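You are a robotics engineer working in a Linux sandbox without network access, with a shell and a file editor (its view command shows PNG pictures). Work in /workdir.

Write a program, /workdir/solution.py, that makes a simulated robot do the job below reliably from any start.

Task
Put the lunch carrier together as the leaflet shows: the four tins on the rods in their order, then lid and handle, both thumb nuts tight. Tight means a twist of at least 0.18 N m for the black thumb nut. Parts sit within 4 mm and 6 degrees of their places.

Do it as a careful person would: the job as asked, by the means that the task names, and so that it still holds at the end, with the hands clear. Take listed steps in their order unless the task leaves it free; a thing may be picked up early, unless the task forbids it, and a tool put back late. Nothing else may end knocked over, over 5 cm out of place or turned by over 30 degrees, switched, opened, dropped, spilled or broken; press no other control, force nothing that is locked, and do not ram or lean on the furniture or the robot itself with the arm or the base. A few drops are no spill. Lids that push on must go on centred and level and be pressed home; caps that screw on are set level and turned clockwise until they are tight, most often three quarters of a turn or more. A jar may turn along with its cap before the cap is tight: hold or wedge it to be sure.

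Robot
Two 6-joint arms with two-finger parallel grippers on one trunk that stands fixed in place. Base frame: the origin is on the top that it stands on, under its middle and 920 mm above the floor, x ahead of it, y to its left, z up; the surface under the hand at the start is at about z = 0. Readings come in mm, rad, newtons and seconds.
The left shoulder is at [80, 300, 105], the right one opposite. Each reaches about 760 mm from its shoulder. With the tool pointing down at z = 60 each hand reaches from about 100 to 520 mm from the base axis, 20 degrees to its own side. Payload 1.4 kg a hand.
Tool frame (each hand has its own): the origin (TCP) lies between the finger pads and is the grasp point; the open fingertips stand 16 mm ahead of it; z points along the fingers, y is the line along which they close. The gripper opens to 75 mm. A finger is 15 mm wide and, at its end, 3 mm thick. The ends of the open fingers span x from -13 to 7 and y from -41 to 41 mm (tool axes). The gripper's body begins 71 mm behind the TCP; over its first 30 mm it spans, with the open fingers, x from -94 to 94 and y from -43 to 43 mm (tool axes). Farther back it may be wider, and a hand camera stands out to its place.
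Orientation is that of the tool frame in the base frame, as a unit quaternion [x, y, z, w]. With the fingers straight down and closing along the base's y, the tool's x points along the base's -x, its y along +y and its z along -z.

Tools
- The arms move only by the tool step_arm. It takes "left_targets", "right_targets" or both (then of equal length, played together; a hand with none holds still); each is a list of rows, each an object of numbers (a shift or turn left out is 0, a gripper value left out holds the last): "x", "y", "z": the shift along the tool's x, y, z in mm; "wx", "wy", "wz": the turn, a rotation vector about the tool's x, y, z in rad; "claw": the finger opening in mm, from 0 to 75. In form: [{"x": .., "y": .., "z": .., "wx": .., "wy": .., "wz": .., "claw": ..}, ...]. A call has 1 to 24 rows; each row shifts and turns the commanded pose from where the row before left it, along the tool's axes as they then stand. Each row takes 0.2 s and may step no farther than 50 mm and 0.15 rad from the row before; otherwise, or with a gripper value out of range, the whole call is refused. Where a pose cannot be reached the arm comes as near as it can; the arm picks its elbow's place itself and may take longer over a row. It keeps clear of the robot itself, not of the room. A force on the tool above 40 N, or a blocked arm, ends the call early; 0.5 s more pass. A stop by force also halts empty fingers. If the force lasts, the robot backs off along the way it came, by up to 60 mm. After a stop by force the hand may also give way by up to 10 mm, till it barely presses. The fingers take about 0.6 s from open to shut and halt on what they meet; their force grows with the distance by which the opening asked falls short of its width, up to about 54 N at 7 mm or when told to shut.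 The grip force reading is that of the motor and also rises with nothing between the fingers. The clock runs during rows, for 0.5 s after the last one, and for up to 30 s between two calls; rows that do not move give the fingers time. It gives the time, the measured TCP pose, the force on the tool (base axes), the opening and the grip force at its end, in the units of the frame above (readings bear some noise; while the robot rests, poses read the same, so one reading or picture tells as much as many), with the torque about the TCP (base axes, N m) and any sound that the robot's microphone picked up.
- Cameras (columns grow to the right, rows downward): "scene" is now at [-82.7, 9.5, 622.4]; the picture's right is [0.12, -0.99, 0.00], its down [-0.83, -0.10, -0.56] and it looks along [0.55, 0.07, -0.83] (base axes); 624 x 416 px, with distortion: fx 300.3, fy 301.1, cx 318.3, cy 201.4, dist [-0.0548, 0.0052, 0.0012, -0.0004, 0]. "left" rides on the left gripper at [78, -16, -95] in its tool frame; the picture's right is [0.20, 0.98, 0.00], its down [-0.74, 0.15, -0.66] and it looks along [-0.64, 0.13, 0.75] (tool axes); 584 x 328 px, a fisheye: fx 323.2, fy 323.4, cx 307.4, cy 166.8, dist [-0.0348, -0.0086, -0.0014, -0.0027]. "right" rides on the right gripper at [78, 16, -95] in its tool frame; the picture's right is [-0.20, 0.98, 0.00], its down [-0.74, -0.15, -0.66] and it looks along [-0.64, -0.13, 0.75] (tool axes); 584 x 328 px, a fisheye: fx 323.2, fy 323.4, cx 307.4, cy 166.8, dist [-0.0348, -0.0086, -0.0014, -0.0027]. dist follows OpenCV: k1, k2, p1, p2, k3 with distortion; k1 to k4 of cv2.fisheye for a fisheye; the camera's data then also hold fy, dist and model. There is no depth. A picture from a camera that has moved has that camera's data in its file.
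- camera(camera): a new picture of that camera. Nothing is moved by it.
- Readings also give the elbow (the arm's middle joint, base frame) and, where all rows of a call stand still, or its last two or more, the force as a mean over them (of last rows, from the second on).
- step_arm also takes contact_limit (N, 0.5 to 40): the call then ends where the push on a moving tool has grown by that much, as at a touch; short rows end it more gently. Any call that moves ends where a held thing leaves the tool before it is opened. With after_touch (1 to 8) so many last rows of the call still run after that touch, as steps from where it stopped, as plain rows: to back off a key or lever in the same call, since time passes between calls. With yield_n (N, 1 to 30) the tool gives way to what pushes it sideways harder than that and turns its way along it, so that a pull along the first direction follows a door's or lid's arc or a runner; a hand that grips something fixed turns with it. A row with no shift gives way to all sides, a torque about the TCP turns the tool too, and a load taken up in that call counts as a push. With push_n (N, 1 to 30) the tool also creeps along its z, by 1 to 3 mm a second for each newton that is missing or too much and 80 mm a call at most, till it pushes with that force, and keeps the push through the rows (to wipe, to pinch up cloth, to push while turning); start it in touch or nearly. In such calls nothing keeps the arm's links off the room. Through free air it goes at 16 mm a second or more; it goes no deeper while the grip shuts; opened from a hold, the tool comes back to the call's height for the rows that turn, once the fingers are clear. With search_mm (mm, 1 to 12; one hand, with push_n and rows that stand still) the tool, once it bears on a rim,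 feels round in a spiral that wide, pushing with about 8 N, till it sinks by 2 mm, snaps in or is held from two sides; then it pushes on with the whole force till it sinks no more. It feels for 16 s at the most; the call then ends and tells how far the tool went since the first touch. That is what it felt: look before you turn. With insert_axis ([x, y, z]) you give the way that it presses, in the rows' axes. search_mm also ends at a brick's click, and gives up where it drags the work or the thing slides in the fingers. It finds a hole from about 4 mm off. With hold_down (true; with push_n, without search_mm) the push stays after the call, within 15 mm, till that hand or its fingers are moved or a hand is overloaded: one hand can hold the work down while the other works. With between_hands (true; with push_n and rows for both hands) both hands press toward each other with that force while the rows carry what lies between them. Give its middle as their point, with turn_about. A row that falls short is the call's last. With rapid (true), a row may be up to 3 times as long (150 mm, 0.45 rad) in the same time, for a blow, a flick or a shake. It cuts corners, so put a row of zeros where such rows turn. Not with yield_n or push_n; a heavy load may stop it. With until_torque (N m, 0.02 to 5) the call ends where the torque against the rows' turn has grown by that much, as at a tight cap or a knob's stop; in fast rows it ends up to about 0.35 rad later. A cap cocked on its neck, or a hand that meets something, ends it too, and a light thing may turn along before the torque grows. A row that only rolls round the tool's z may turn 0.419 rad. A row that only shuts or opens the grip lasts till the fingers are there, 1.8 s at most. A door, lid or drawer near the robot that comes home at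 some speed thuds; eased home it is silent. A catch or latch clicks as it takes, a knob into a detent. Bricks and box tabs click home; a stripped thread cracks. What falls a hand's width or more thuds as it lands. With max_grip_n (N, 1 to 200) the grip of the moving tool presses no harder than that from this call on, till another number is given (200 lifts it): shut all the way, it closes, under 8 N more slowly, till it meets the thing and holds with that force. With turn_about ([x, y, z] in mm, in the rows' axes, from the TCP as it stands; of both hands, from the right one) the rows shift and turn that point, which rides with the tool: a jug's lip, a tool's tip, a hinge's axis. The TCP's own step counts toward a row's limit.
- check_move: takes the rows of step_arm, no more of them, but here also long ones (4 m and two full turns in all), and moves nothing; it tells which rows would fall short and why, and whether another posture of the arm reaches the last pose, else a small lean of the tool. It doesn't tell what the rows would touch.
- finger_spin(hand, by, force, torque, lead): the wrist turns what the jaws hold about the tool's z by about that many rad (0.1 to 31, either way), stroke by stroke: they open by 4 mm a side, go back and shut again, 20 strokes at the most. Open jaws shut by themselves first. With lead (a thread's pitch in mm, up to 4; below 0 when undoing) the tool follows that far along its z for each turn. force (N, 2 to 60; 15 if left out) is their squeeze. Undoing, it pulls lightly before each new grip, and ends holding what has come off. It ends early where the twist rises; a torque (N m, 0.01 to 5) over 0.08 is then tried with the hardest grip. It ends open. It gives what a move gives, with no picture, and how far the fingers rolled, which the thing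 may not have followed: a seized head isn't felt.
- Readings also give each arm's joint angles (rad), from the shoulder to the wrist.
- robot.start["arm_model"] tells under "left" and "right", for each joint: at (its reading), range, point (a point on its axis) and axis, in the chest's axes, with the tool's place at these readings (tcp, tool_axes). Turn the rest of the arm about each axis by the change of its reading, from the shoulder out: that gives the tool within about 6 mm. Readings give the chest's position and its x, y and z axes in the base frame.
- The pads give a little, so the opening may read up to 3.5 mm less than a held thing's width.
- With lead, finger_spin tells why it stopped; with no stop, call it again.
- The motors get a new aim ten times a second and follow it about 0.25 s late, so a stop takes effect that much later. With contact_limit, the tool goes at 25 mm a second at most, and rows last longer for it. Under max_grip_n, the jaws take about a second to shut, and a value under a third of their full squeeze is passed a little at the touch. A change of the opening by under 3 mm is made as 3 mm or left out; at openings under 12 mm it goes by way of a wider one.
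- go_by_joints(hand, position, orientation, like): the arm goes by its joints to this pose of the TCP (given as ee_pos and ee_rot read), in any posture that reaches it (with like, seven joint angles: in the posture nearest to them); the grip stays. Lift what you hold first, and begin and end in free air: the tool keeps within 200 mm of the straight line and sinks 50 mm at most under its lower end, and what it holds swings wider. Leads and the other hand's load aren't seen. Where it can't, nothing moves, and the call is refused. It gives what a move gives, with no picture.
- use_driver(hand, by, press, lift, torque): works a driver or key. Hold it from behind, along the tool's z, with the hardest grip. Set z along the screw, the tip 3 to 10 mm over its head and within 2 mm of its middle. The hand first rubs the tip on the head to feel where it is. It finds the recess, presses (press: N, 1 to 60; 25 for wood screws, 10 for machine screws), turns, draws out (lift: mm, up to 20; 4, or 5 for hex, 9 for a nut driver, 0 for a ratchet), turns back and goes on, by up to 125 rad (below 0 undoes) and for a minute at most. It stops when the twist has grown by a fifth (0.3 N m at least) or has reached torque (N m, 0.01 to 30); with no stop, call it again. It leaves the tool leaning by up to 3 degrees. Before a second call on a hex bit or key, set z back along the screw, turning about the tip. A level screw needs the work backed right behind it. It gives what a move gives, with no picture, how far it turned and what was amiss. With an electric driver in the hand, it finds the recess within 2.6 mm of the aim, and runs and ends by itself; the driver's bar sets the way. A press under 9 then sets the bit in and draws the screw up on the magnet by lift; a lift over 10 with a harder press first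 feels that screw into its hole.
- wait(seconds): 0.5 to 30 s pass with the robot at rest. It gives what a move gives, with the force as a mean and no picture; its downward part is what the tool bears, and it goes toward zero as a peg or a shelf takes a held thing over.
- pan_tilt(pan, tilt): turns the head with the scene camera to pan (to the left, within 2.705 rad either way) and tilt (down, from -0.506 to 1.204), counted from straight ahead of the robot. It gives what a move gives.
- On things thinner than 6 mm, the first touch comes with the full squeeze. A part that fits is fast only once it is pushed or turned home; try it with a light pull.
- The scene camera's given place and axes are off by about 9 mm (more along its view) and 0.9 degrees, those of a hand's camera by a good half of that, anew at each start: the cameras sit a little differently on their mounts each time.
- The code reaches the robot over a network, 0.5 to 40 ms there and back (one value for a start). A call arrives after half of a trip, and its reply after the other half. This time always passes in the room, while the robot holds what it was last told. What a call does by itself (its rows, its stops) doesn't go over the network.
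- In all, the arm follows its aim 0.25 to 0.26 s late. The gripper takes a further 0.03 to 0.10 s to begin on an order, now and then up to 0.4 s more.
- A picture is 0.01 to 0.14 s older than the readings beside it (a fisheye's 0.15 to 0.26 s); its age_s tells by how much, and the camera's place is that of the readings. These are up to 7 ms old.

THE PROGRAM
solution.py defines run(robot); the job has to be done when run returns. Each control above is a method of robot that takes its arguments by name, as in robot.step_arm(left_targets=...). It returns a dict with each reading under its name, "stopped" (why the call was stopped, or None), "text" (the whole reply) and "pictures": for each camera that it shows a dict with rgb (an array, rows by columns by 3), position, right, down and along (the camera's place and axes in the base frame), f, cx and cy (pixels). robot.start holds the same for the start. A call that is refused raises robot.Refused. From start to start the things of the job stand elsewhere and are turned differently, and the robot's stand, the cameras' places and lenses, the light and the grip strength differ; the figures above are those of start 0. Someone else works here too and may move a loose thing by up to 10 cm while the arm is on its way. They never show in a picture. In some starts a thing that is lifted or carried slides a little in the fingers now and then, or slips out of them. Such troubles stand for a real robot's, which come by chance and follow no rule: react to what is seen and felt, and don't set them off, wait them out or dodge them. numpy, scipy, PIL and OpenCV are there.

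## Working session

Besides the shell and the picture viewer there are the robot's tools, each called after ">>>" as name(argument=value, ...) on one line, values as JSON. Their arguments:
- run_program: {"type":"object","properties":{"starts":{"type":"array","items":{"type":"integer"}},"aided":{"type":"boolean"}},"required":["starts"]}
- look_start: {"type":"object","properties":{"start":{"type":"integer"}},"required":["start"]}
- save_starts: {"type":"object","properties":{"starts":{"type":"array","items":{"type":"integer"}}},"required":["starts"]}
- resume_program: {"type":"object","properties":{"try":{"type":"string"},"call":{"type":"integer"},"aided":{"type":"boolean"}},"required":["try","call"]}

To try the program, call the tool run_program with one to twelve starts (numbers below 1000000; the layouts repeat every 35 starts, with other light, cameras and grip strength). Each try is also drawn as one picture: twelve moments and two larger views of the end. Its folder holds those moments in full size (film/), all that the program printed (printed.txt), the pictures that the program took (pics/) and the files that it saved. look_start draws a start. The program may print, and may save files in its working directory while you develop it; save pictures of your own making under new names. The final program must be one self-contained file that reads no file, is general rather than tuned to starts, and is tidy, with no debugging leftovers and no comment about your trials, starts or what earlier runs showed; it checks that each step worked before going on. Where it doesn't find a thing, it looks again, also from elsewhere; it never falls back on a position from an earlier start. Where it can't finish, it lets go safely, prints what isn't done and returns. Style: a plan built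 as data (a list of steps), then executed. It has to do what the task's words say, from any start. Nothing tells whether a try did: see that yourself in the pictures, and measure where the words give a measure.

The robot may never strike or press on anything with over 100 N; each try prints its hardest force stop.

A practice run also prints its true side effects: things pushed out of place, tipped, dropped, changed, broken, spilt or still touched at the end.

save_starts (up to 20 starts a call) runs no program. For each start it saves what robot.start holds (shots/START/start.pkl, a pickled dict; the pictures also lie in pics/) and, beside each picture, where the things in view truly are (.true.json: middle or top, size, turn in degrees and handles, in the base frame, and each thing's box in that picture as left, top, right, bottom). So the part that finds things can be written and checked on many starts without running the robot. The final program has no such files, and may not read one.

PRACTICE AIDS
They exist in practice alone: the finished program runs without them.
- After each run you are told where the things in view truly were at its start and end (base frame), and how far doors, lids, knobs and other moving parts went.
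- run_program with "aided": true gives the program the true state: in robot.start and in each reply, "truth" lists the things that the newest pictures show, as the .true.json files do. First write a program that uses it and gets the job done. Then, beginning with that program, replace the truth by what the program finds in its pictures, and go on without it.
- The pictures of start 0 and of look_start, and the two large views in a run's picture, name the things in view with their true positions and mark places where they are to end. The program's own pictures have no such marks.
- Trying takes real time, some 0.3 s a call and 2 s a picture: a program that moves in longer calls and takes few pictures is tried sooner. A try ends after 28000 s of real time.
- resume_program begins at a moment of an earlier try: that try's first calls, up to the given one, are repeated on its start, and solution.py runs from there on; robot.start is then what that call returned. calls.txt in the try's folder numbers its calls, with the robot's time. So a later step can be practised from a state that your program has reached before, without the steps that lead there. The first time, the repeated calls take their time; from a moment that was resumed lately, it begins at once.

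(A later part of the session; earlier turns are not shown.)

```bash
cd /workdir && wc -l src/* && cat src/10_geom.py src/20_arm.py src/30_shot.py
```

```text
  100 src/10_geom.py
  114 src/20_arm.py
  135 src/30_shot.py
  118 src/40_shapes.py
  122 src/50_fit.py
  159 src/60_find.py
  144 src/70_room.py
  128 src/80_cell.py
  112 src/82_look.py
   44 src/85_grips.py
   37 src/88_skills.py
 1213 total
import copy
import math
from dataclasses import dataclass, field

import cv2
import numpy as np
import scipy.fft
import scipy.sparse
from scipy.spatial import ConvexHull
from scipy.spatial.transform import Rotation

DEG = math.pi / 180
X, Y, Z = 0, 1, 2


class Trouble(Exception):
    """A step did not work out."""


# ---------------------------------------------------------------- poses (4 x 4, mm; leading axes allowed)

def turn(axis, angle):
    angle = np.asarray(angle, float)
    pose = np.tile(np.eye(4), angle.shape + (1, 1))
    i, j = (axis + 1) % 3, (axis + 2) % 3
    pose[..., i, i] = pose[..., j, j] = np.cos(angle)
    pose[..., j, i] = np.sin(angle)
    pose[..., i, j] = -np.sin(angle)
    return pose


def shift(x=0., y=0., z=0.):
    offset = np.stack(np.broadcast_arrays(x, y, z), -1)
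    pose = np.tile(np.eye(4), offset.shape[:-1] + (1, 1))
    pose[..., :3, 3] = offset
    return pose


def pose_of(position, rotation):
    pose = np.eye(4)
    pose[:3, :3], pose[:3, 3] = rotation, position
    return pose


def standing(x, y, z, yaw):
    return shift(x, y, z) @ turn(Z, yaw)


def leaning(azimuth, tilt):
    """The tool pointing down, its fingertips leaning by tilt towards azimuth, closing horizontally."""
    return turn(Z, azimuth) @ turn(Y, math.pi - np.asarray(tilt))


def yaw_of(pose):
    return math.atan2(pose[1, 0], pose[0, 0])


def tilt_of(pose):
    return math.acos(min(1., pose[2, 2]))


def levelled(pose):
    return standing(*pose[:3, 3], yaw_of(pose))


def inverse(pose):
    return np.linalg.inv(pose)


def carry(pose, points):
    return np.asarray(points, float) @ np.swapaxes(pose[..., :3, :3], -1, -2) + pose[..., None, :3, 3]


def nudged(pose, step):
    """The pose turned about its own origin by step[:3] and shifted by step[3:], in base axes."""
    return pose_of(pose[:3, 3] + step[3:], Rotation.from_rotvec(step[:3]).as_matrix() @ pose[:3, :3])


def step_between(a, b):
    return np.r_[Rotation.from_matrix(b[:3, :3] @ a[:3, :3].T).as_rotvec(), b[:3, 3] - a[:3, 3]]


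def norm(vectors):
    return np.sqrt(np.sum(np.square(vectors), -1))


def unit(vectors):
    return vectors / np.maximum(norm(vectors), 1e-9)[..., None]


def dot(a, b):
    return np.sum(a * b, -1)


def wrapped(angle, period=2 * math.pi):
    return (angle + period / 2) % period - period / 2


def combinations(*values):
    return [grid.ravel() for grid in np.meshgrid(*values, indexing="ij")]


# ---------------------------------------------------------------- the arms

UPPER_ARM, FOREARM, WRIST_LINK = 264., (245., 0., 60.), 73.9
WRIST_TO_TCP = np.array([44., 0., 166.4])
JOINT_LOW = np.array([-2.5, -1.536, 0.42, -1.536, -1.535, -2.059])
JOINT_HIGH = np.array([2.5, 2.059, 3.054, 1.536, 1.535, 2.059])
JOINT_AXES = np.array([[0, 0, 1], [0, 1, 0], [0, 1, 0], [0, 1, 0], [-1, 0, 0], [0, 0, 1]], float)
LINK_MASSES = np.array([0., 1.2, 1.0, 0.45, 0.4, 0.7])
LINK_MIDDLES = np.array([[0, 0, 0], [0, 0, 132], [122, 0, 30], [0, 0, 37], [0, 0, 10], [4, 0, 76]], float)
JOINT_PLAY = np.array([0., 0.1, 0.1, 0.12, 0.12, 0.15]) * DEG
# An arm's flaws: joint offsets, joint compliances (per N m), errors of the camera's mount and of the arm's own mount.
OFFSETS, COMPLIANCES, CAMERA_MOUNT, ARM_MOUNT = [slice(at, at + 6) for at in range(0, 24, 6)]
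FLAW_MEAN = np.r_[np.array([0, .2, -.4, 0, 0, 0, 0, .045, .06, .27, .5, .5]) * DEG, np.zeros(7), -.75 * DEG, 0, 0, 0, 2]
FLAW_SPREAD = np.r_[np.array([.7, .7, .7, 3, 3, 3, .001, .02, .03, .1, .2, .25, .5, .5, .5]) * DEG, 4, 4, 4,
                    np.array([.7, .7, .001]) * DEG, 10, 4, 3]
JOINT_SCATTER = np.array([.11, .05, .06, .08, .09, .1]) * DEG


class Arm:
    """Kinematics of one arm. `read` angles are the motors' own; `true` angles include offsets and sag."""

    def __init__(self, name):
        self.name = name
        self.side = 1 if name == "right" else -1
        self.base = shift(60, -300 * self.side, 105)
        axes = np.array([[-.203 * self.side, -.7387, -.6428], [.9791, -.153 * self.side, -.133 * self.side],
                         [0, -.6564, .7545]])
        self.mount = pose_of([78, 16 * self.side, -95], Rotation.from_matrix(axes).as_matrix())
        self.flaws = FLAW_MEAN.copy()

    def shoulder(self):
        return nudged(self.base, self.flaws[ARM_MOUNT])

    def links(self, angles):
        """The frames of the six links, each with its origin on its joint's axis."""
        q = np.moveaxis(np.asarray(angles), -1, 0)
        chain = [self.shoulder() @ turn(Z, q[0])]
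        for link in (shift(20) @ turn(Y, q[1]), shift(z=UPPER_ARM) @ turn(Y, q[2] - math.pi / 2),
                     shift(*FOREARM) @ turn(Y, q[3] + math.pi / 2), shift(z=WRIST_LINK) @ turn(X, -q[4]),
                     turn(Z, q[5])):
            chain.append(chain[-1] @ link)
        return np.stack(chain, -3)

    def tool(self, angles):
        return self.links(angles)[..., 5, :, :] @ shift(*WRIST_TO_TCP)

    def solve(self, tool):
        """Joint angles for a pose of the tool; NaN where it is too far."""
        tool = inverse(self.shoulder()) @ tool
        tool_x, tool_z = tool[..., :3, 0], tool[..., :3, 2]
        wrist = tool[..., :3, 3] - tool[..., :3, :3] @ WRIST_TO_TCP
        azimuth = np.arctan2(wrist[..., 1], wrist[..., 0])
        plane = turn(Z, azimuth)[..., :3, :]
        outward, across, up = plane[..., 0], plane[..., 1], plane[..., 2]
        sideways = np.arcsin(np.clip(dot(tool_z, across), -1, 1))
        pitch = np.arctan2(dot(tool_z, outward), -tool_z[..., 2])
        out = dot(wrist, outward) - WRIST_LINK * np.sin(pitch) - 20
        high = wrist[..., 2] + WRIST_LINK * np.cos(pitch)
        span, forearm = np.hypot(out, high), norm(np.array(FOREARM))
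        with np.errstate(invalid="ignore"):
            shoulder = np.arctan2(out, high) - np.arccos(
                (UPPER_ARM ** 2 + span ** 2 - forearm ** 2) / (2 * UPPER_ARM * span))
            elbow = math.pi + math.atan2(FOREARM[2], FOREARM[0]) - np.arccos(
                (UPPER_ARM ** 2 + forearm ** 2 - span ** 2) / (2 * UPPER_ARM * forearm))
        unrolled = -outward * np.cos(pitch)[..., None] - up * np.sin(pitch)[..., None]
        roll = np.arctan2(dot(tool_x, np.cross(tool_z, unrolled)), dot(tool_x, unrolled))
        return np.stack([azimuth, shoulder, elbow, math.pi - pitch - shoulder - elbow, sideways, roll], -1)

    def axes(self, angles):
        links = self.links(angles)
        return links, links[..., :3, 3], (links[..., :3, :3] @ JOINT_AXES[:, :, None])[..., 0]

    def jacobian(self, angles, point):
        """How a point that rides on the tool turns and shifts with each joint."""
        _, origins, axes = self.axes(angles)
        return np.vstack([axes.T, np.cross(axes, point - origins).T])

    def gravity(self, angles):
        """The torque of the arm's weight on each joint, N m."""
        links, origins, axes = self.axes(angles)
        middles = origins + (links[..., :3, :3] @ LINK_MIDDLES[:, :, None])[..., 0]
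        moments = np.flip(np.cumsum(np.flip(middles * LINK_MASSES[:, None], -2), -2), -2)
        moments -= origins * np.cumsum(LINK_MASSES[::-1])[::-1, None]
        return 9.81e-3 * dot(np.cross(moments, [0, 0, -1]), axes)

    def true(self, read):
        torque = self.gravity(read + self.flaws[OFFSETS])
        play = JOINT_PLAY * np.tanh(torque / [.3, .3, .3, .05, .05, .05])
        return read + self.flaws[OFFSETS] + self.flaws[COMPLIANCES] * torque + play

    def read(self, true):
        read = true - self.flaws[OFFSETS]
        for _ in range(2):
            read = read + true - self.true(read)
        return read

    def room(self, true):
        """How far the nearest joint limit is, rad; negative if the pose can't be reached."""
        read = true - self.flaws[OFFSETS]
        return np.nan_to_num(np.minimum(read - JOINT_LOW, JOINT_HIGH - read).min(-1), nan=-1.)

    def camera_on_tool(self):
        return nudged(self.mount, self.flaws[CAMERA_MOUNT])

    def reading(self, reply):
        """The read angles from a reply, averaged over its two accounts of them."""
        q = np.delete(reply[self.name + "_joint angles"], 2)
        q = np.r_[self.side * q[0], q[1:4], self.side * (math.pi / 2 - q[4]), self.side * q[5]]
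        told = pose_of(reply[self.name + "_ee_pos"], Rotation.from_quat(reply[self.name + "_ee_rot"]).as_matrix())
        told = self.shoulder() @ inverse(self.base) @ told
        both = self.solve(nudged(self.tool(q), step_between(self.tool(q), told) * [.5, .5, .5, .7, .7, .7]))
        return both if np.abs(both - q).max() < 0.02 else q


# ---------------------------------------------------------------- pictures of the hand cameras

class Shot:
    """A fisheye picture by one arm, with the read angles and openings of both: {arm: (angles, opening)}."""

    def __init__(self, arm, postures, picture):
        self.arm, self.postures, self.read = arm, postures, postures[arm][0]
        self.rgb = np.asarray(picture["rgb"], np.uint8)
        self.focal, self.middle = np.array([[picture["f"], picture["fy"]], [picture["cx"], picture["cy"]]])
        self.bend = list(picture["dist"][:4])[::-1] + [1.]
        self.kept_gradients = None
        self.pose = arm.tool(arm.true(self.read)) @ arm.camera_on_tool()

    def hands(self):
        """(pose, solid) for the fingers and palms that may hide something."""
        own = self.pose @ inverse(self.arm.camera_on_tool())
        return [pair for arm, (read, opening) in self.postures.items()
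                for pair in hand_solids(own if arm is self.arm else arm.tool(arm.true(read)), opening)]

    def rays(self, pixels):
        """Unit directions in the camera's axes."""
        flat = (pixels - self.middle) / self.focal
        angle = radius = norm(flat)
        for _ in range(6):
            angle = radius / np.polyval(self.bend, angle ** 2)
        return np.c_[unit(flat) * np.sin(angle)[:, None], np.cos(angle)]

    def project(self, points):
        local = (points - self.pose[:3, 3]) @ self.pose[:3, :3]
        angle = np.minimum(np.arctan2(norm(local[..., :2]), local[..., 2]), 1.4)
        return self.middle + self.focal * unit(local[..., :2]) * (angle * np.polyval(self.bend, angle ** 2))[..., None]

    def gradients(self):
        """The change of colour per pixel to the right and downward, relative to the brightness around."""
        if self.kept_gradients is None:
            colour = cv2.GaussianBlur(self.rgb.astype(np.float32), (0, 0), 0.6)
            level = cv2.GaussianBlur(colour.mean(2), (0, 0), 6)[..., None] + 50
            self.kept_gradients = [cv2.Scharr(colour, -1, *way) / 32 / level for way in ((1, 0), (0, 1))]
        return self.kept_gradients


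def landmarks(shot):
    """Distinct spots of a picture: their pixels, rays and descriptions."""
    grey = cv2.cvtColor(shot.rgb, cv2.COLOR_RGB2GRAY)
    grey = (255 * np.minimum(grey / np.percentile(grey, 99), 1) ** 0.7).astype(np.uint8)
    spots, words = cv2.SIFT_create(1500, contrastThreshold=0.015, enable_precise_upscale=True).detectAndCompute(grey, None)
    pixels = np.array([spot.pt for spot in spots]).reshape(-1, 2)
    keep = (norm(pixels - shot.middle) < 310) & (np.array([spot.size for spot in spots]) < 9)
    words = words[keep] if len(spots) else np.zeros((0, 128), np.float32)
    return pixels[keep], shot.rays(pixels[keep]), np.sqrt(words / words.sum(1, keepdims=True))


def shared_landmarks(shots):
    """For all pairs of pictures the spots that both show: (first picture, second picture, first ray, second ray)."""
    marks = [landmarks(shot) for shot in shots]
    found = []
    for i, (pixels_i, rays_i, words_i) in enumerate(marks):
        for j, (pixels_j, rays_j, words_j) in enumerate(marks[:i]):
            if min(len(words_i), len(words_j)) < 10 or norm(shots[i].pose[:3, 3] - shots[j].pose[:3, 3]) < 50:
                continue
            alike = words_i @ words_j.T
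            own, best = np.arange(len(alike)), alike.argmax(1)
            mutual, first = alike.argmax(0)[best] == own, alike[own, best]
            alike[own, best] = 0
            keep = mutual & (1 - first < 0.56 * (1 - alike.max(1))) & (norm(pixels_i - pixels_j[best]) > 4)
            if keep.sum() >= 6:
                found.append((np.full(keep.sum(), i), np.full(keep.sum(), j), rays_i[keep], rays_j[best[keep]]))
    if not found:
        raise Trouble("the pictures have nothing in common")
    return [np.concatenate(column) for column in zip(*found)]


class Calibration:
    """Finds the arms' flaws from pictures: the rays to each spot that two of them share have to meet."""

    def __init__(self, arms, shots):
        self.arms, self.shots = arms, shots
        self.mean = np.r_[np.zeros(6 * len(shots)), np.tile(FLAW_MEAN, len(arms))]
        self.spread = np.r_[np.tile(JOINT_SCATTER, len(shots)), np.tile(FLAW_SPREAD, len(arms))]
        self.state = self.mean.copy()
        self.moves = self.pose_cameras()
        self.pairs = shared_landmarks(shots)
        for tolerance in np.r_[np.geomspace(0.08, 0.001, 22), [0.001] * 5]:
            self.covariance, self.meeting = self.improve(tolerance)

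    def pose_cameras(self):
        """Set the flaws and the cameras' poses from the state; returns how the poses change with it."""
        count, flaws = len(self.shots), len(FLAW_MEAN)
        moves = np.zeros((6 * count, len(self.state)))
        for arm, values in zip(self.arms, self.state[6 * count:].reshape(-1, flaws)):
            arm.flaws = values.copy()
        for i, shot in enumerate(self.shots):
            arm, own, at = shot.arm, slice(6 * i, 6 * i + 6), 6 * count + flaws * self.arms.index(shot.arm)
            angles = arm.true(shot.read) + self.state[own]
            tool = arm.tool(angles)
            shot.pose = tool @ arm.camera_on_tool()
            joints, by_shoulder = arm.jacobian(angles, shot.pose[:3, 3]), np.eye(6)
            by_shoulder[3:, :3] = np.cross(np.eye(3), (shot.pose - arm.shoulder())[:3, 3]).T
            moves[own, own] = joints
            moves[own, at:at + flaws] = np.c_[joints, joints * arm.gravity(angles), np.kron(np.eye(2), tool[:3, :3]),
                                              by_shoulder]
        return moves

    def improve(self, tolerance):
        first, second, rays_a, rays_b = self.pairs
        poses = np.array([shot.pose for shot in self.shots])
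        a = (poses[first, :3, :3] @ rays_a[:, :, None])[..., 0]
        b = (poses[second, :3, :3] @ rays_b[:, :, None])[..., 0]
        between = poses[second, :3, 3] - poses[first, :3, 3]
        way = unit(between)
        size = np.hypot(norm(np.cross(way, a)), norm(np.cross(way, b))) + 0.05
        miss = dot(np.cross(a, b), way)
        meet = (dot(a - b, way) > -3 * tolerance) / (1 + (miss / size / tolerance) ** 2)
        weight = meet / size / (2 * tolerance)
        by_shift = (np.cross(a, b) - miss[:, None] * way) / norm(between)[:, None]
        slopes = np.c_[np.cross(a, np.cross(b, way)), -by_shift, np.cross(b, np.cross(way, a)), by_shift]
        columns = np.c_[6 * first[:, None] + np.arange(6), 6 * second[:, None] + np.arange(6)].ravel()
        slopes = scipy.sparse.csr_matrix(((slopes * weight[:, None]).ravel(), (np.arange(len(columns)) // 12, columns)),
                                         (len(first), len(self.moves)))
        covariance = np.linalg.inv(self.moves.T @ (slopes.T @ slopes).toarray() @ self.moves + np.diag(self.spread ** -2))
        self.state -= covariance @ (self.moves.T @ (slopes.T @ (miss * weight))
                                    + (self.state - self.mean) / self.spread ** 2)
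        self.moves = self.pose_cameras()
        return covariance, int(np.sum(meet > 0.2))

    def anchor(self, loose, things):
        """Settle what rays alone leave open (scale, height, the level) by things of known size on the table."""
        before = [shot.pose for shot in self.shots]
        trust = np.linalg.inv(self.moves @ self.covariance @ self.moves.T)
        fit(self.shots, loose, things, (16, 11, 7, 4, 3), trust)
        steps = np.concatenate([step_between(pose, shot.pose) for pose, shot in zip(before, self.shots)])
        self.state += self.covariance @ self.moves.T @ trust @ steps
        self.moves = self.pose_cameras()
```

```bash
cd /workdir && cat src/40_shapes.py src/50_fit.py
```

```text
# ---------------------------------------------------------------- shapes: edges to look for, solids that hide and block

class Solid:
    """The convex hull of some points."""

    def __init__(self, points):
        self.points = np.array(points, float)
        self.planes = np.unique(ConvexHull(self.points).equations.round(4), axis=0)
        self.low, self.high = self.points.min(0), self.points.max(0)

    def distance(self, points, within):
        """From each point to the solid; right to a few mm up to `within`."""
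        distance = norm(np.maximum(np.maximum(self.low - points, points - self.high), 0))
        near = distance < within
        by_planes = (points[near] @ self.planes[:, :3].T + self.planes[:, 3]).max(-1)
        distance[near] = np.where(distance[near] > 0, np.maximum(distance[near], by_planes), by_planes)
        return distance

    def hides(self, eye, points, grown):
        outside = self.planes[:, :3] @ eye + self.planes[:, 3] - grown
        rate = (points - eye) @ self.planes[:, :3].T
        crossing = -outside / np.where(np.abs(rate) < 1e-9, 1e-9, rate)
        return np.where(rate <= -1e-9, crossing, 0).max(1) < np.where(rate > -1e-9, crossing, 1).min(1, initial=1)


def drum(radius, bottom, top, x=0., top_radius=None):
    angles = np.linspace(0, 2 * math.pi, 24 if radius > 20 else 10, endpoint=False)
    return Solid([(x + r * math.cos(a), r * math.sin(a), z) for a in angles
                  for r, z in ((radius, bottom), (top_radius or radius, top))])


def block(xs, ys, zs):
    return Solid(np.transpose(combinations(xs, ys, zs)))


def edge_points(points, tangents, thickness):
    """Rows of (point, tangent, signed offset): an edge itself, or the two outlines of a tube around it."""
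    return np.vstack([np.c_[points, tangents, np.full(len(points), offset)] for offset in {thickness, -thickness}])


def ring(radius, z, x=0., tube=0., spacing=None):
    count = round(2 * math.pi * radius / (spacing or (4 if radius > 20 else 2)))
    angles = np.arange(count) * 2 * math.pi / count
    cos, sin, zero = np.cos(angles), np.sin(angles), np.zeros(count)
    return edge_points(np.c_[x + radius * cos, radius * sin, zero + z], np.c_[-sin, cos, zero], tube)


def line(start, end, tube=0., spacing=2.5):
    start, end = np.array(start, float), np.array(end, float)
    count = math.ceil(norm(end - start) / spacing)
    points = start + ((np.arange(count) + 0.5) / count)[:, None] * (end - start)
    return edge_points(points, np.tile(unit(end - start), (count, 1)), tube)


def upright(radius, bottom, top, x=0., spacing=2.5):
    return line((x, 0, bottom), (x, 0, top), radius, spacing)


def path(*corners, spacing=2.5):
    return np.vstack([line(a, b, spacing=spacing) for a, b in zip(corners, corners[1:])])


def on_both_sides(*edges):
    edges = np.vstack(edges)
    return np.vstack([edges, edges * [-1, -1, 1, -1, -1, 1, 1]])


@dataclass(eq=False)
class Shape:
    """Origin under the middle, x towards an eyelet."""
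    body: np.ndarray
    ends: np.ndarray
    solids: list
    height: float
    eyelet_bottom: float = 0.

    def __post_init__(self):
        self.edges = np.vstack([self.body, self.ends])
        self.radius = max(norm(solid.points[:, :2]).max() for solid in self.solids)


ROD_X, ROD_TOP, TRAY_FLOOR = 80., 222., 4.
TIN = Shape(
    np.vstack([ring(59.7, 51.7, tube=1.3), ring(60.3, 6.8), upright(60.3, 10, 48)]),
    on_both_sides(ring(8.75, 49.4, ROD_X), ring(4.05, 49.4, ROD_X), ring(8.75, 12, ROD_X), ring(4.05, 12, ROD_X),
                  upright(8.75, 13, 48, ROD_X)),
    [drum(60.3, 6.8, 50.7)] + [drum(8.75, 12, 49.4, x) for x in (ROD_X, -ROD_X)], 53, 12)
FRAME = Shape(
    np.vstack([ring(66, 6.8), ring(59.8, 9.4)]),
    on_both_sides(path((67, 13, 6.8), (93, 13, 6.8), (93, -13, 6.8), (67, -13, 6.8)),
                  upright(2.8, 8, 207, ROD_X, 4), upright(3, 210, 221, ROD_X, 1.5)),
    [drum(66, 0, 6.8), block((-93, 93), (-13, 13), (0, 6.8))] + [drum(2.8, 6.8, ROD_TOP, x) for x in (ROD_X, -ROD_X)],
    ROD_TOP)
LID = Shape(
    np.vstack([ring(62, 9.5), ring(10.5, 31), ring(10.5, 21.5), upright(10.5, 22.5, 30)]),
    on_both_sides(ring(8.85, 15, ROD_X), ring(4, 15, ROD_X), ring(8.85, 7, ROD_X),
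                  line((63, 6, 14), (72, 6, 14)), line((63, -6, 14), (72, -6, 14))),
    [drum(62, 8.5, 16, top_radius=20), drum(10.5, 16, 31)] + [drum(8.85, 7, 15, x) for x in (ROD_X, -ROD_X)], 31, 7)
HANDLE = Shape(
    line((-30, 0, 53.3), (30, 0, 53.3), 9.8),
    on_both_sides(ring(11.85, 7.2, ROD_X), ring(4, 7.2, ROD_X),
                  path((74, 12, 6.3), (40, 12, 6.3), (40, 12, 63), (40, -12, 63), (40, -12, 6.3), (74, -12, 6.3))),
    [block((-40, 40), (-7, 7), (46, 60))] + [block((39 * side, 41 * side), (-12, 12), (0, 63)) for side in (1, -1)]
    + [block((41 * side, 88 * side), (-9, 9), (0, 6)) for side in (1, -1)], 63, 0)
NUT = Shape(
    np.vstack([ring(13.5, 18), ring(13.5, 8.8), upright(13.5, 10, 17, spacing=1.5)]),
    np.vstack([ring(8.5, 1), upright(8.5, 2, 8, spacing=1.5)]),
    [drum(13.5, 8.8, 18), drum(8.5, 0, 8.8)], 18)
TRAY_HALF = np.array([164., 178.5])
TRAY = Shape(
    on_both_sides(line((164, -158, 14.5), (164, 158, 14.5), spacing=8),
                  line((-144, 178.5, 14.5), (144, 178.5, 14.5), spacing=8)),
    np.zeros((0, 7)),
    [block((-164, 164), (-178, 178), (0, TRAY_FLOOR))]
    + [block((156 * side, 163 * side), (-178, 178), (0, 14)) for side in (1, -1)]
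    + [block((-164, 164), (170 * side, 177 * side), (0, 14)) for side in (1, -1)], 14.5)


# ---------------------------------------------------------------- fitting shapes to the edges in pictures

@dataclass(eq=False)
class Thing:
    name: str
    shape: Shape
    pose: np.ndarray
    support: tuple = (0., 0.)     # the share of its body's and of its ends' edges that the last fit found
    spread: np.ndarray = None     # how sure the last fit was: rad and mm


FINGER = [Solid([(x, y, z) for z, xs, thick in layers for x in xs for y in (0, thick)]) for layers in (
    ((16, (-6, 6), 3), (0, (-20, 7), 8), (-25, (-40, 8), 22)),
    ((-25, (-40, 8), 22), (-55, (-93, 10), 46), (-70, (-93, 10), 46)))]
PALM = [block((-95, 11), (-50, 50), (-88, -55)), block((-74, -14), (-30, 30), (-200, -88))]
CAMERA_SPREAD = np.r_[[0.12 * DEG] * 3, [0.8] * 3]


def hand_solids(tool, opening):
    """(pose, solid) for the two fingers and the palm."""
    fingers = [tool @ np.diag([1., side, 1, 1]) @ shift(y=opening / 2) for side in (1, -1)]
    return [(pose, solid) for pose in fingers for solid in FINGER] + [(tool, solid) for solid in PALM]


def seen_edges(shot, thing, things):
    """The thing's edge points in the shot, unhidden: (their indices, places, pixels, normals in the picture)."""
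    eye, edges = shot.pose[:3, 3], thing.shape.edges
    points, tangents = carry(thing.pose, edges[:, :3]), edges[:, 3:6] @ thing.pose[:3, :3].T
    across = np.cross(tangents, unit(points - eye))
    points = points + edges[:, 6:] * (unit(across) + edges[:, 6:] * np.cross(unit(across), tangents)
                                      / dot(points - eye, np.cross(tangents, unit(across)))[:, None])
    pixels = shot.project(points)
    index = np.flatnonzero((pixels > 4).all(1) & (pixels < np.array(shot.rgb.shape[1::-1]) - 5).all(1)
                           & (norm(across) > 0.2))
    screens = [(pose, solid, 2.) for pose, solid in shot.hands()]
    screens += [(other.pose, solid, -0.4) for other in things for solid in other.shape.solids]
    for pose, solid, grown in screens:
        local = carry(inverse(pose), np.vstack([eye, points[index]]))
        index = index[~solid.hides(local[0], local[1:], grown)]
    along = unit(shot.project(points[index] + 0.1 * tangents[index]) - pixels[index])
    return index, points[index], pixels[index], along[:, ::-1] * [1, -1]


def sampled(image, pixels):
    pixels = pixels.astype(np.float32)
    return cv2.remap(image, pixels[..., 0], pixels[..., 1], cv2.INTER_LINEAR, borderMode=cv2.BORDER_REPLICATE)


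def edge_candidates(shot, pixels, normals, reach):
    """The best few edges along each normal: their offsets in pixels and their strengths from 0 to 1."""
    offsets = np.arange(-reach, reach + 0.1, 0.5)
    tangents = normals[:, None, ::-1] * [1, -1]
    spots = pixels[:, None] + offsets[:, None] * normals[:, None]
    by_x, by_y = [sum(sampled(image, spots + side * tangents) for side in (-1.3, 0, 1.3)) / 3 for image in shot.gradients()]
    across = norm(by_x * normals[:, None, :1] + by_y * normals[:, None, 1:])
    aligned = across ** 2 / (norm(by_x) ** 2 + norm(by_y) ** 2 + 1e-9)
    before, here, after = across[:, :-2], across[:, 1:-1], across[:, 2:]
    strength = (here > before) * (here >= after) * here ** 2 / (here ** 2 + 0.035 ** 2) * aligned[:, 1:-1] ** 3
    offset = offsets[1:-1] + 0.25 * (after - before) / np.maximum(2 * here - before - after, 1e-9)
    best = np.argsort(-strength, 1)[:, :3 + int(reach // 4)]
    strength = np.take_along_axis(strength, best, 1)
    return np.where(strength > 0, np.take_along_axis(offset, best, 1), 0), strength


def fit(shots, loose, things, reaches=(8, 4, 3), camera_trust=None):
    """Move the things in `loose` (thing: spread of its pose) till their edges lie on those in the shots.

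    Each camera may shift too, as far as camera_trust (the inverse covariance of all their poses) allows.
    `things` are all that can hide an edge."""
    movers = list(loose) + shots
    start = [mover.pose for mover in movers]
    prior = np.diag(np.concatenate(list(loose.values()) + [CAMERA_SPREAD] * len(shots)) ** -2.)
    if camera_trust is not None:
        prior[6 * len(loose):, 6 * len(loose):] = camera_trust
    for reach in reaches:
        slopes, offsets, strengths, owners = [], [], [], []
        for s, shot in enumerate(shots, len(loose)):
            for t, thing in enumerate(loose):
                index, points, pixels, normals = seen_edges(shot, thing, things)
                if not len(index):
                    continue
                by_shift = dot(shot.project(points + 0.1 * np.eye(3)[:, None]) - pixels, normals).T / 0.1
                slope = np.zeros((len(index), len(movers), 6))
                for k, sign in ((t, 1), (s, -1)):
                    slope[:, k] = sign * np.c_[np.cross(points - movers[k].pose[:3, 3], by_shift), by_shift]
                offset, strength = edge_candidates(shot, pixels, normals, reach)
                slopes.append(slope.reshape(len(index), -1))
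                offsets.append(offset)
                strengths.append(strength)
                owners.append(2 * t + (index >= len(thing.shape.body)))
        if not slopes:
            raise Trouble("nothing of the %s is in view" % movers[0].name)
        slopes, offsets, strengths, owners = map(np.concatenate, (slopes, offsets, strengths, owners))
        moved = np.concatenate([step_between(a, mover.pose) for a, mover in zip(start, movers)])
        step = np.zeros(len(prior))
        for blur in np.geomspace(reach / 2.5, max(0.6, reach / 10), 12):
            likely = strengths * np.exp(-0.5 * ((offsets - (slopes @ step)[:, None]) / blur) ** 2)
            likely /= likely.sum(1, keepdims=True) + 0.15
            trust = 0.3 / (blur ** 2 + 0.3)
            normal = trust * (slopes.T * likely.sum(1)) @ slopes + prior
            step = np.linalg.solve(normal, trust * slopes.T @ dot(likely, offsets) - prior @ moved)
        for mover, own in zip(movers, step.reshape(-1, 6)):
            mover.pose = nudged(mover.pose, own)
    found = (strengths * (np.abs(offsets - (slopes @ step)[:, None]) < 1)).max(1)
    share = np.bincount(owners, found, 2 * len(loose)) / (np.bincount(owners, minlength=2 * len(loose)) + 5)
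    for thing, own, unsure in zip(loose, share.reshape(-1, 2), np.sqrt(np.diag(np.linalg.inv(normal))).reshape(-1, 6)):
        thing.support, thing.spread = tuple(own), unsure


def best_fit(shots, loose, things):
    """Fit with narrow and with wide searches, and keep what finds the most edges."""
    movers, results = list(loose) + shots, []
    start = [mover.pose for mover in movers]
    for reaches in ((4, 3, 2), (8, 5, 3, 2), (14, 9, 5, 3, 2), (22, 14, 9, 5, 3, 2)):
        for mover, pose in zip(movers, start):
            mover.pose = pose
        fit(shots, loose, things, reaches)
        results.append((sum(sum(thing.support) for thing in loose), [vars(mover).copy() for mover in movers]))
    for mover, state in zip(movers, max(results, key=lambda result: result[0])[1]):
        vars(mover).update(state)
```

```bash
cd /workdir && cat src/60_find.py src/70_room.py
```

```text
# ---------------------------------------------------------------- finding things on the table

CELL = 2.
WORK_AREA = (0., 700., -620., 820.)
LEVEL = 1e-5


class GroundPlan:
    """Many pictures laid over each other on level planes: what lies at a plane's height stands out there."""

    def __init__(self, shots, area):
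        self.shots, self.corner, self.kept = shots, np.array(area[::2]), {}
        self.size = tuple(8 * math.ceil((high - low) / CELL / 8) for low, high in (area[:2], area[2:]))
        self.fields = [self.edge_field(shot) for shot in shots]

    @staticmethod
    def edge_field(shot):
        """Per pixel: the structure tensor of its edge, and whether no hand covers it."""
        by_x, by_y = shot.gradients()
        tensor = np.dstack([dot(by_x, by_x), dot(by_x, by_y), dot(by_y, by_y)])
        tensor /= tensor[..., :1] + tensor[..., 2:] + 0.05 ** 2
        free = np.pad(np.ones(np.array(by_x.shape[:2]) - 4, np.float32), 2)
        for pose, solid in shot.hands():
            points = carry(pose, solid.points)
            if dot(points - shot.pose[:3, 3], shot.pose[:3, 2]).min() > 10:
                cv2.fillConvexPoly(free, cv2.convexHull(shot.project(points).round().astype(np.int32)), 0)
        return np.dstack([cv2.GaussianBlur(tensor, (0, 0), 1.2), free])

    def place(self, cell):
        return self.corner + CELL * np.asarray(cell)

    def pixel_maps(self, shot, height):
        """Where each cell shows in the shot, and how that changes along x and y."""
        x, y = np.meshgrid(*[low + CELL * (np.arange(0, n, 8) + 3.5) for low, n in zip(self.corner, self.size)],
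                           indexing="ij")
        pixels = shot.project(np.dstack([x, y, np.full_like(x, height)])).astype(np.float32)
        return [cv2.resize(grid, self.size[::-1]) for grid in (pixels, *np.gradient(pixels, axis=(0, 1)))]

    def edges(self, height):
        """Per cell the mean edge as a complex number: its strength, and twice the angle of its normal."""
        if height not in self.kept:
            total, seen = np.zeros(self.size, np.complex64), np.ones(self.size, np.float32)
            for shot, edge_field in zip(self.shots, self.fields):
                pixels, by_x, by_y = self.pixel_maps(shot, height)
                values = sampled(edge_field, pixels)
                at = values[..., 3] > 0.9
                (xx, xy, yy, _), (u, v) = values[at].T, (by_x[at] + 1j * by_y[at]).T
                doubled = xx * u * u + 2 * xy * u * v + yy * v * v
                size = xx * abs(u) ** 2 + 2 * xy * (u * v.conj()).real + yy * abs(v) ** 2
                weight = np.minimum(np.abs((u * v.conj()).imag) / (8 * CELL) ** 2, 1)
                total[at] += weight * doubled * (xx + yy) / (size + 1e-6)
                seen[at] += weight
            self.kept[height] = scipy.fft.fft2(total / seen)
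        return self.kept[height]

    def brightness(self, height):
        layers = []
        for shot, edge_field in zip(self.shots, self.fields):
            grey, pixels = shot.rgb.mean(2, dtype=np.float32), self.pixel_maps(shot, height)[0]
            layers.append([sampled(image, pixels) for image in (np.log((grey + 10) / (np.median(grey) + 10))
                                                                * edge_field[..., 3], edge_field[..., 3].copy())])
        total, seen = np.sum(layers, 0)
        return total / (seen + 0.5)

    def match(self, edges, foot, yaws):
        """Per cell: how well the level ones of these edges match at the best of the yaws, and that yaw."""
        edges = edges[np.abs(edges[:, 5]) < 0.1]
        heights = 2 * np.round((foot + edges[:, 2]) / 2)
        best, best_yaw = np.full(self.size, -1.), np.zeros(self.size)
        for yaw in yaws:
            tangents = (edges[:, 3] + 1j * edges[:, 4]) * np.exp(1j * yaw)
            points = ((edges[:, 0] + 1j * edges[:, 1]) * np.exp(1j * yaw) + 1j * tangents * edges[:, 6]) / CELL
            spectrum = 0
            for height in set(heights):
                template, at = np.zeros(self.size, np.complex64), heights == height
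                np.add.at(template, (points[at].real.round().astype(int), points[at].imag.round().astype(int)),
                          -tangents[at] ** 2)
                spectrum = spectrum + self.edges(height) * scipy.fft.fft2(template).conj()
            score = scipy.fft.ifft2(spectrum).real / len(edges)
            best_yaw[score > best], best = yaw, np.maximum(best, score)
        return best, best_yaw

    def peaks(self, score, count, apart, taken=()):
        """The cells of the highest scores, some way apart, and outside the things that are taken."""
        places, score, cells = self.place(np.dstack(np.indices(self.size))), score.copy(), []
        for thing in taken:
            score[norm(places - thing.pose[:2, 3]) < (22 if thing.shape is HANDLE else 0.6 * thing.shape.radius + 10)] = -np.inf
        for _ in range(count):
            cells.append(np.unravel_index(score.argmax(), self.size))
            score[norm(places - self.place(cells[-1])) < apart] = -np.inf
        return cells

    def guesses(self, shape, foot, count, taken=()):
        """Likely poses of a shape whose foot is at that height."""
        if shape is NUT:
            light = self.brightness(foot + 14)
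            score = np.minimum(cv2.erode(cv2.GaussianBlur(cv2.dilate(light, np.ones((13, 13))), (0, 0), 2), None), 0.3)
            score, yaw = score - cv2.dilate(light, np.ones((7, 7))), np.zeros(self.size)
            score = score * np.maximum(self.match(shape.body, foot, [0])[0], 0)
        else:
            score, yaw = self.match(shape.edges, foot, np.arange(0, math.pi, 5 / shape.radius))
        return [standing(*self.place(cell), foot, yaw[cell]) for cell in self.peaks(score, count, 25, taken)]


def standing_spread(across, up=0.3):
    return np.array([LEVEL, LEVEL, across / 80, across, across, up])


def best_shots(shots, thing, things, count):
    worth = [len(seen_edges(shot, thing, things)[0]) / norm(shot.pose[:3, 3] - thing.pose[:3, 3]) for shot in shots]
    return [copy.copy(shots[i]) for i in np.argsort(worth)[::-1][:count] if worth[i] > 0]


def wall_colour(shots, tin, things):
    """The colour of a tin's outside, as the logarithms of red, green and blue over the pictures' own means."""
    wall, colours = Shape(ring(61, 28), np.zeros((0, 7)), TIN.solids, 0), []
    for shot in shots:
        pixels = seen_edges(shot, Thing("", wall, tin.pose), things)[2]
        if len(pixels):
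            colours.append(np.log((sampled(shot.rgb, pixels[None])[0] + 8.) / (shot.rgb.mean((0, 1)) + 8)))
    return np.median(np.vstack(colours), 0) if colours else np.zeros(3)


def colour_name(colour):
    return ("red", "green", "blue")[colour.argmax()] if np.ptp(colour) > 0.17 else "white"


def recognised(thing):
    body, ends = thing.support
    return body > 0.7 if thing.shape is TRAY else body > 0.45 and ends > 0.3 and body + ends > 0.9


def identify(plan, thing, feet, known):
    """Put the thing where the pictures show its shape best, away from the known things; False if nowhere."""
    taken = [other for other in known if (other.shape is TRAY) == (thing.shape is TRAY)]
    rivals = []
    for foot in feet:
        for pose in plan.guesses(thing.shape, foot, 12 if thing.shape is NUT else 6, taken):
            rival = Thing(thing.name, thing.shape, pose)
            shots = best_shots(plan.shots, rival, known + [rival], 8)
            if shots:
                fit(shots, {rival: standing_spread(3)}, known + [rival], (6, 3))
            if recognised(rival) and (thing.shape is not TIN
                                      or thing.name.startswith(colour_name(wall_colour(shots, rival, known + [rival])))):
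                rivals.append(rival)
    if rivals:
        thing.pose = max(rivals, key=lambda rival: sum(rival.support)).pose
    return bool(rivals)


def tin_rims(shots):
    """Four round stand-ins for the tins, found while the cameras' heights are still unsure."""
    plan, rim = GroundPlan(shots, WORK_AREA), TIN.body[TIN.body[:, 2] > 50]
    score = np.max([plan.match(rim, foot, [0])[0] for foot in range(-12, 21, 4)], 0)
    shape = Shape(TIN.body, TIN.ends[:0], TIN.solids[:1], TIN.height)
    return [Thing("tin", shape, standing(*plan.place(cell), TRAY_FLOOR, 0)) for cell in plan.peaks(score, 4, 100)
            if score[cell] > 0.45 * score.max()]


# ---------------------------------------------------------------- room to move

def row_of_balls(start, end, radius):
    count = 1 + math.ceil(norm(np.subtract(end, start)) / (1.3 * radius))
    return np.c_[np.linspace(start, end, count), np.full(count, radius)]


# Balls (x, y, z, radius) that fill a finger and the rest of the hand (tool axes), and the links (their own axes).
FINGER_BALLS = np.vstack([row_of_balls((back, y, z), (front, y, z), radius) for z, back, front, y, radius in (
    (13, -3, 3, 1.5, 3.5), (6, -9, 2, 3, 5), (-3, -16, 1, 5, 6.5), (-14, -24, 0, 8, 9), (-28, -34, -3, 12, 13),
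    (-46, -60, -9, 19, 20))])
HAND_BALLS = np.vstack([row_of_balls((-78, y, -72), (-6, y, -72), 21) for y in (-33, 0, 33)]
                       + [row_of_balls((-44, 0, -110), (-44, 0, -180), 34),
                          row_of_balls((30, 0, -100), (85, 0, -100), 27)])
LINK_BALLS = {1: row_of_balls((0, 0, 0), (0, 0, UPPER_ARM), 55), 2: row_of_balls((40, 0, 50), FOREARM, 48),
              4: row_of_balls((-40, 0, 0), (-70, 0, 0), 38)}
FIXTURES = [Thing(name, Shape(np.zeros((0, 7)), np.zeros((0, 7)), solids, 0), place) for name, solids, place in (
    ("head's post", [drum(25, 0, 700), drum(48, 0, 12)], shift(-30)),
    ("left base", [drum(62, 0, 150), block((-45, 45), (-105, 105), (0, 8))], shift(60, 300)),
    ("right base", [drum(62, 0, 150), block((-45, 45), (-105, 105), (0, 8))], shift(60, -300)),
    ("back of the table", [Solid([(x, y, z) for x, z in ((550, 0), (615, 280), (900, 280), (900, 0)) for y in (-900, 250)]),
                           block((635, 900), (250, 900), (0, 280))], shift()),
    ("ends of the table", [block((0, 900), (-900, -630), (0, 150)), block((0, 900), (860, 1100), (0, 280))], shift()))]
UNSEEN = Thing("things not seen yet", Shape(np.zeros((0, 7)), np.zeros((0, 7)), [block((170, 700), (-900, 900), (0, 240))], 0),
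               shift())
PLENTY = 40.


def balls_of(arm, angles, opening):
    """Middles and radii of the balls that fill the arm, the hand's first."""
    fingers = FINGER_BALLS + [0, opening / 2, 0, 0]
    hand, links = np.vstack([fingers, fingers * [1, -1, 1, 1], HAND_BALLS]), arm.links(angles)
    middles = [carry(links[..., 5, :, :] @ shift(*WRIST_TO_TCP), hand[:, :3])]
    middles += [carry(links[..., link, :, :], balls[:, :3]) for link, balls in LINK_BALLS.items()]
    return np.concatenate(middles, -2), np.concatenate([hand[:, 3]] + [balls[:, 3] for balls in LINK_BALLS.values()])


def gaps_to(things, middles, radii):
    """For each set of balls its gap to each thing, up to PLENTY."""
    gaps = np.full((len(middles), len(things)), PLENTY)
    for k, thing in enumerate(things):
        local = carry(inverse(thing.pose), middles)
        top = max(solid.high[2] for solid in thing.shape.solids)
        near = (local[..., 2] - radii < top + PLENTY) & (norm(local[..., :2]) - radii < thing.shape.radius + PLENTY)
        (sets, balls), local = np.nonzero(near), local[near]
        for solid in thing.shape.solids:
            np.minimum.at(gaps[:, k], sets, solid.distance(local, radii[balls] + PLENTY) - radii[balls])
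    return gaps


def gap_between(middles, radii, others, other_radii):
    return (norm(middles[..., :, None, :] - others[..., None, :, :]) - radii[:, None] - other_radii).min((-1, -2))


@dataclass
class Room:
    """What one arm has to keep clear of, with this opening and this load (points in the tool's axes)."""
    arm: Arm
    opening: float
    things: list
    load: np.ndarray = field(default_factory=lambda: np.zeros((0, 3)))
    other_arm: tuple = None

    def gaps(self, angles):
        middles, radii = balls_of(self.arm, angles, self.opening)
        hand = 2 * len(FINGER_BALLS) + len(HAND_BALLS)
        upper_arm = slice(hand, hand + len(LINK_BALLS[1]))
        coarse = slice(2 * len(FINGER_BALLS), hand)
        gaps = [gap_between(middles[:, coarse], radii[coarse], middles[:, upper_arm], radii[upper_arm])]
        middles = np.concatenate([middles, carry(self.arm.tool(angles), self.load)], 1)
        radii = np.r_[radii, np.full(len(self.load), 3.)]
        if self.other_arm:
            gaps.append(gap_between(middles[:, ::2], radii[::2] + 12, *self.other_arm))
        moving = np.delete(np.arange(len(radii)), range(hand, hand + 2))
        middles, radii = middles[:, moving], radii[moving]
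        gaps.append((middles[..., 2] - radii).min(1))
        return np.minimum(np.c_[np.transpose(gaps), gaps_to(self.things + FIXTURES, middles, radii)], PLENTY)

    def cost(self, tools, least=2.):
        """For poses of the tool (..., steps, 4, 4): how cramped the worst step is; infinite if one won't do."""
        angles = self.arm.solve(tools)
        room = self.arm.room(angles).min(-1) / DEG
        cost, fine = np.full(room.shape, np.inf), room > 2.5
        if fine.any():
            gaps = self.gaps(angles[fine].reshape(-1, 6)).reshape(fine.sum(), angles.shape[-2], -1).min(1)
            cramped = np.sum(np.maximum(25 - gaps, 0) ** 2, 1) + 4 * np.maximum(10 - room[fine], 0) ** 2
            cost[fine] = np.where(gaps.min(1) > least, cramped, np.inf)
        return cost

    def between(self, start, goal):
        """Joint angles along the way; a load keeps its tilt."""
        count = 2 + int(np.abs(goal - start) @ [45, 40, 30, 25, 18, 10])
        angles = np.linspace(start, goal, count)
        if len(self.load):
            tools = self.arm.tool(angles)
            ups = Rotation.from_matrix(tools[:, :3, :3]).inv().apply([0, 0, 1])
            wanted = unit(np.linspace(ups[0], ups[-1], count))
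            tools[:, :3, :3] = tools[:, :3, :3] @ Rotation.from_rotvec(np.cross(wanted, ups)).as_matrix()
            angles = self.arm.solve(tools)
        return angles

    def route(self, start, goal, chance):
        """A clear way between two sets of joint angles: straight, or by up to two stops drawn at random."""
        ends = self.arm.tool(np.array([start, goal]))
        end_gaps, end_room = self.gaps(np.array([start, goal])), self.arm.room(np.array([start, goal]))

        def clear(way, margin):
            if self.arm.room(way).min() < min(DEG, end_room.min() - 0.2 * DEG):
                return False
            travelled = norm(self.arm.tool(way)[:, None, :3, 3] - ends[:, :3, 3])
            needed = (end_gaps - 2 + 0.15 * travelled[..., None]).min(1)
            return bool((self.gaps(way) >= np.minimum(margin, needed)).all())

        for margin, count in ((22, 150), (14, 300), (9, 600)):
            if clear(self.between(start, goal), margin):
                return self.between(start, goal)
            stops = self.stops(start, goal, count, chance)
            stops = stops[self.gaps(stops).min(1) > margin + 3]
            stops = stops[np.argsort(norm(stops - start) + norm(stops - goal))][:count // 3]
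            firsts, lasts = [], []
            for stop in stops:
                leaves, arrives = clear(self.between(start, stop), margin), clear(self.between(stop, goal), margin)
                pairs = [(stop, stop)] * (leaves and arrives)
                pairs += [(stop, last) for last in lasts[:5] if leaves] + [(first, stop) for first in firsts[:5] if arrives]
                for first, last in pairs:
                    if clear(self.between(first, last), margin):
                        return np.vstack([self.between(*leg) for leg in ((start, first), (first, last), (last, goal))])
                firsts, lasts = firsts + [stop] * leaves, lasts + [stop] * arrives
        raise Trouble("no clear way for the %s arm" % self.arm.name)

    def stops(self, start, goal, count, chance):
        share = np.clip(chance.uniform(-0.4, 1.4, (8 * count, 1)), 0, 1)
        tools = self.arm.tool(start + share * (goal - start))
        places = tools[:, :3, 3] + chance.normal([0, 0, 70], [80, 80, 70], (len(tools), 3)) * chance.random((len(tools), 1))
        if len(self.load):
            nearest = self.arm.tool(np.where(share < 0.5, start, goal))
            tools = turn(Z, chance.normal(0, 0.8, len(tools))) @ nearest
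        else:
            tools = tools @ turn(Y, chance.normal(-0.2, 0.25, len(tools)))
        tools[:, :3, 3] = places
        angles = self.arm.solve(tools)
        return angles[self.arm.room(angles) > 2 * DEG][:count]
```

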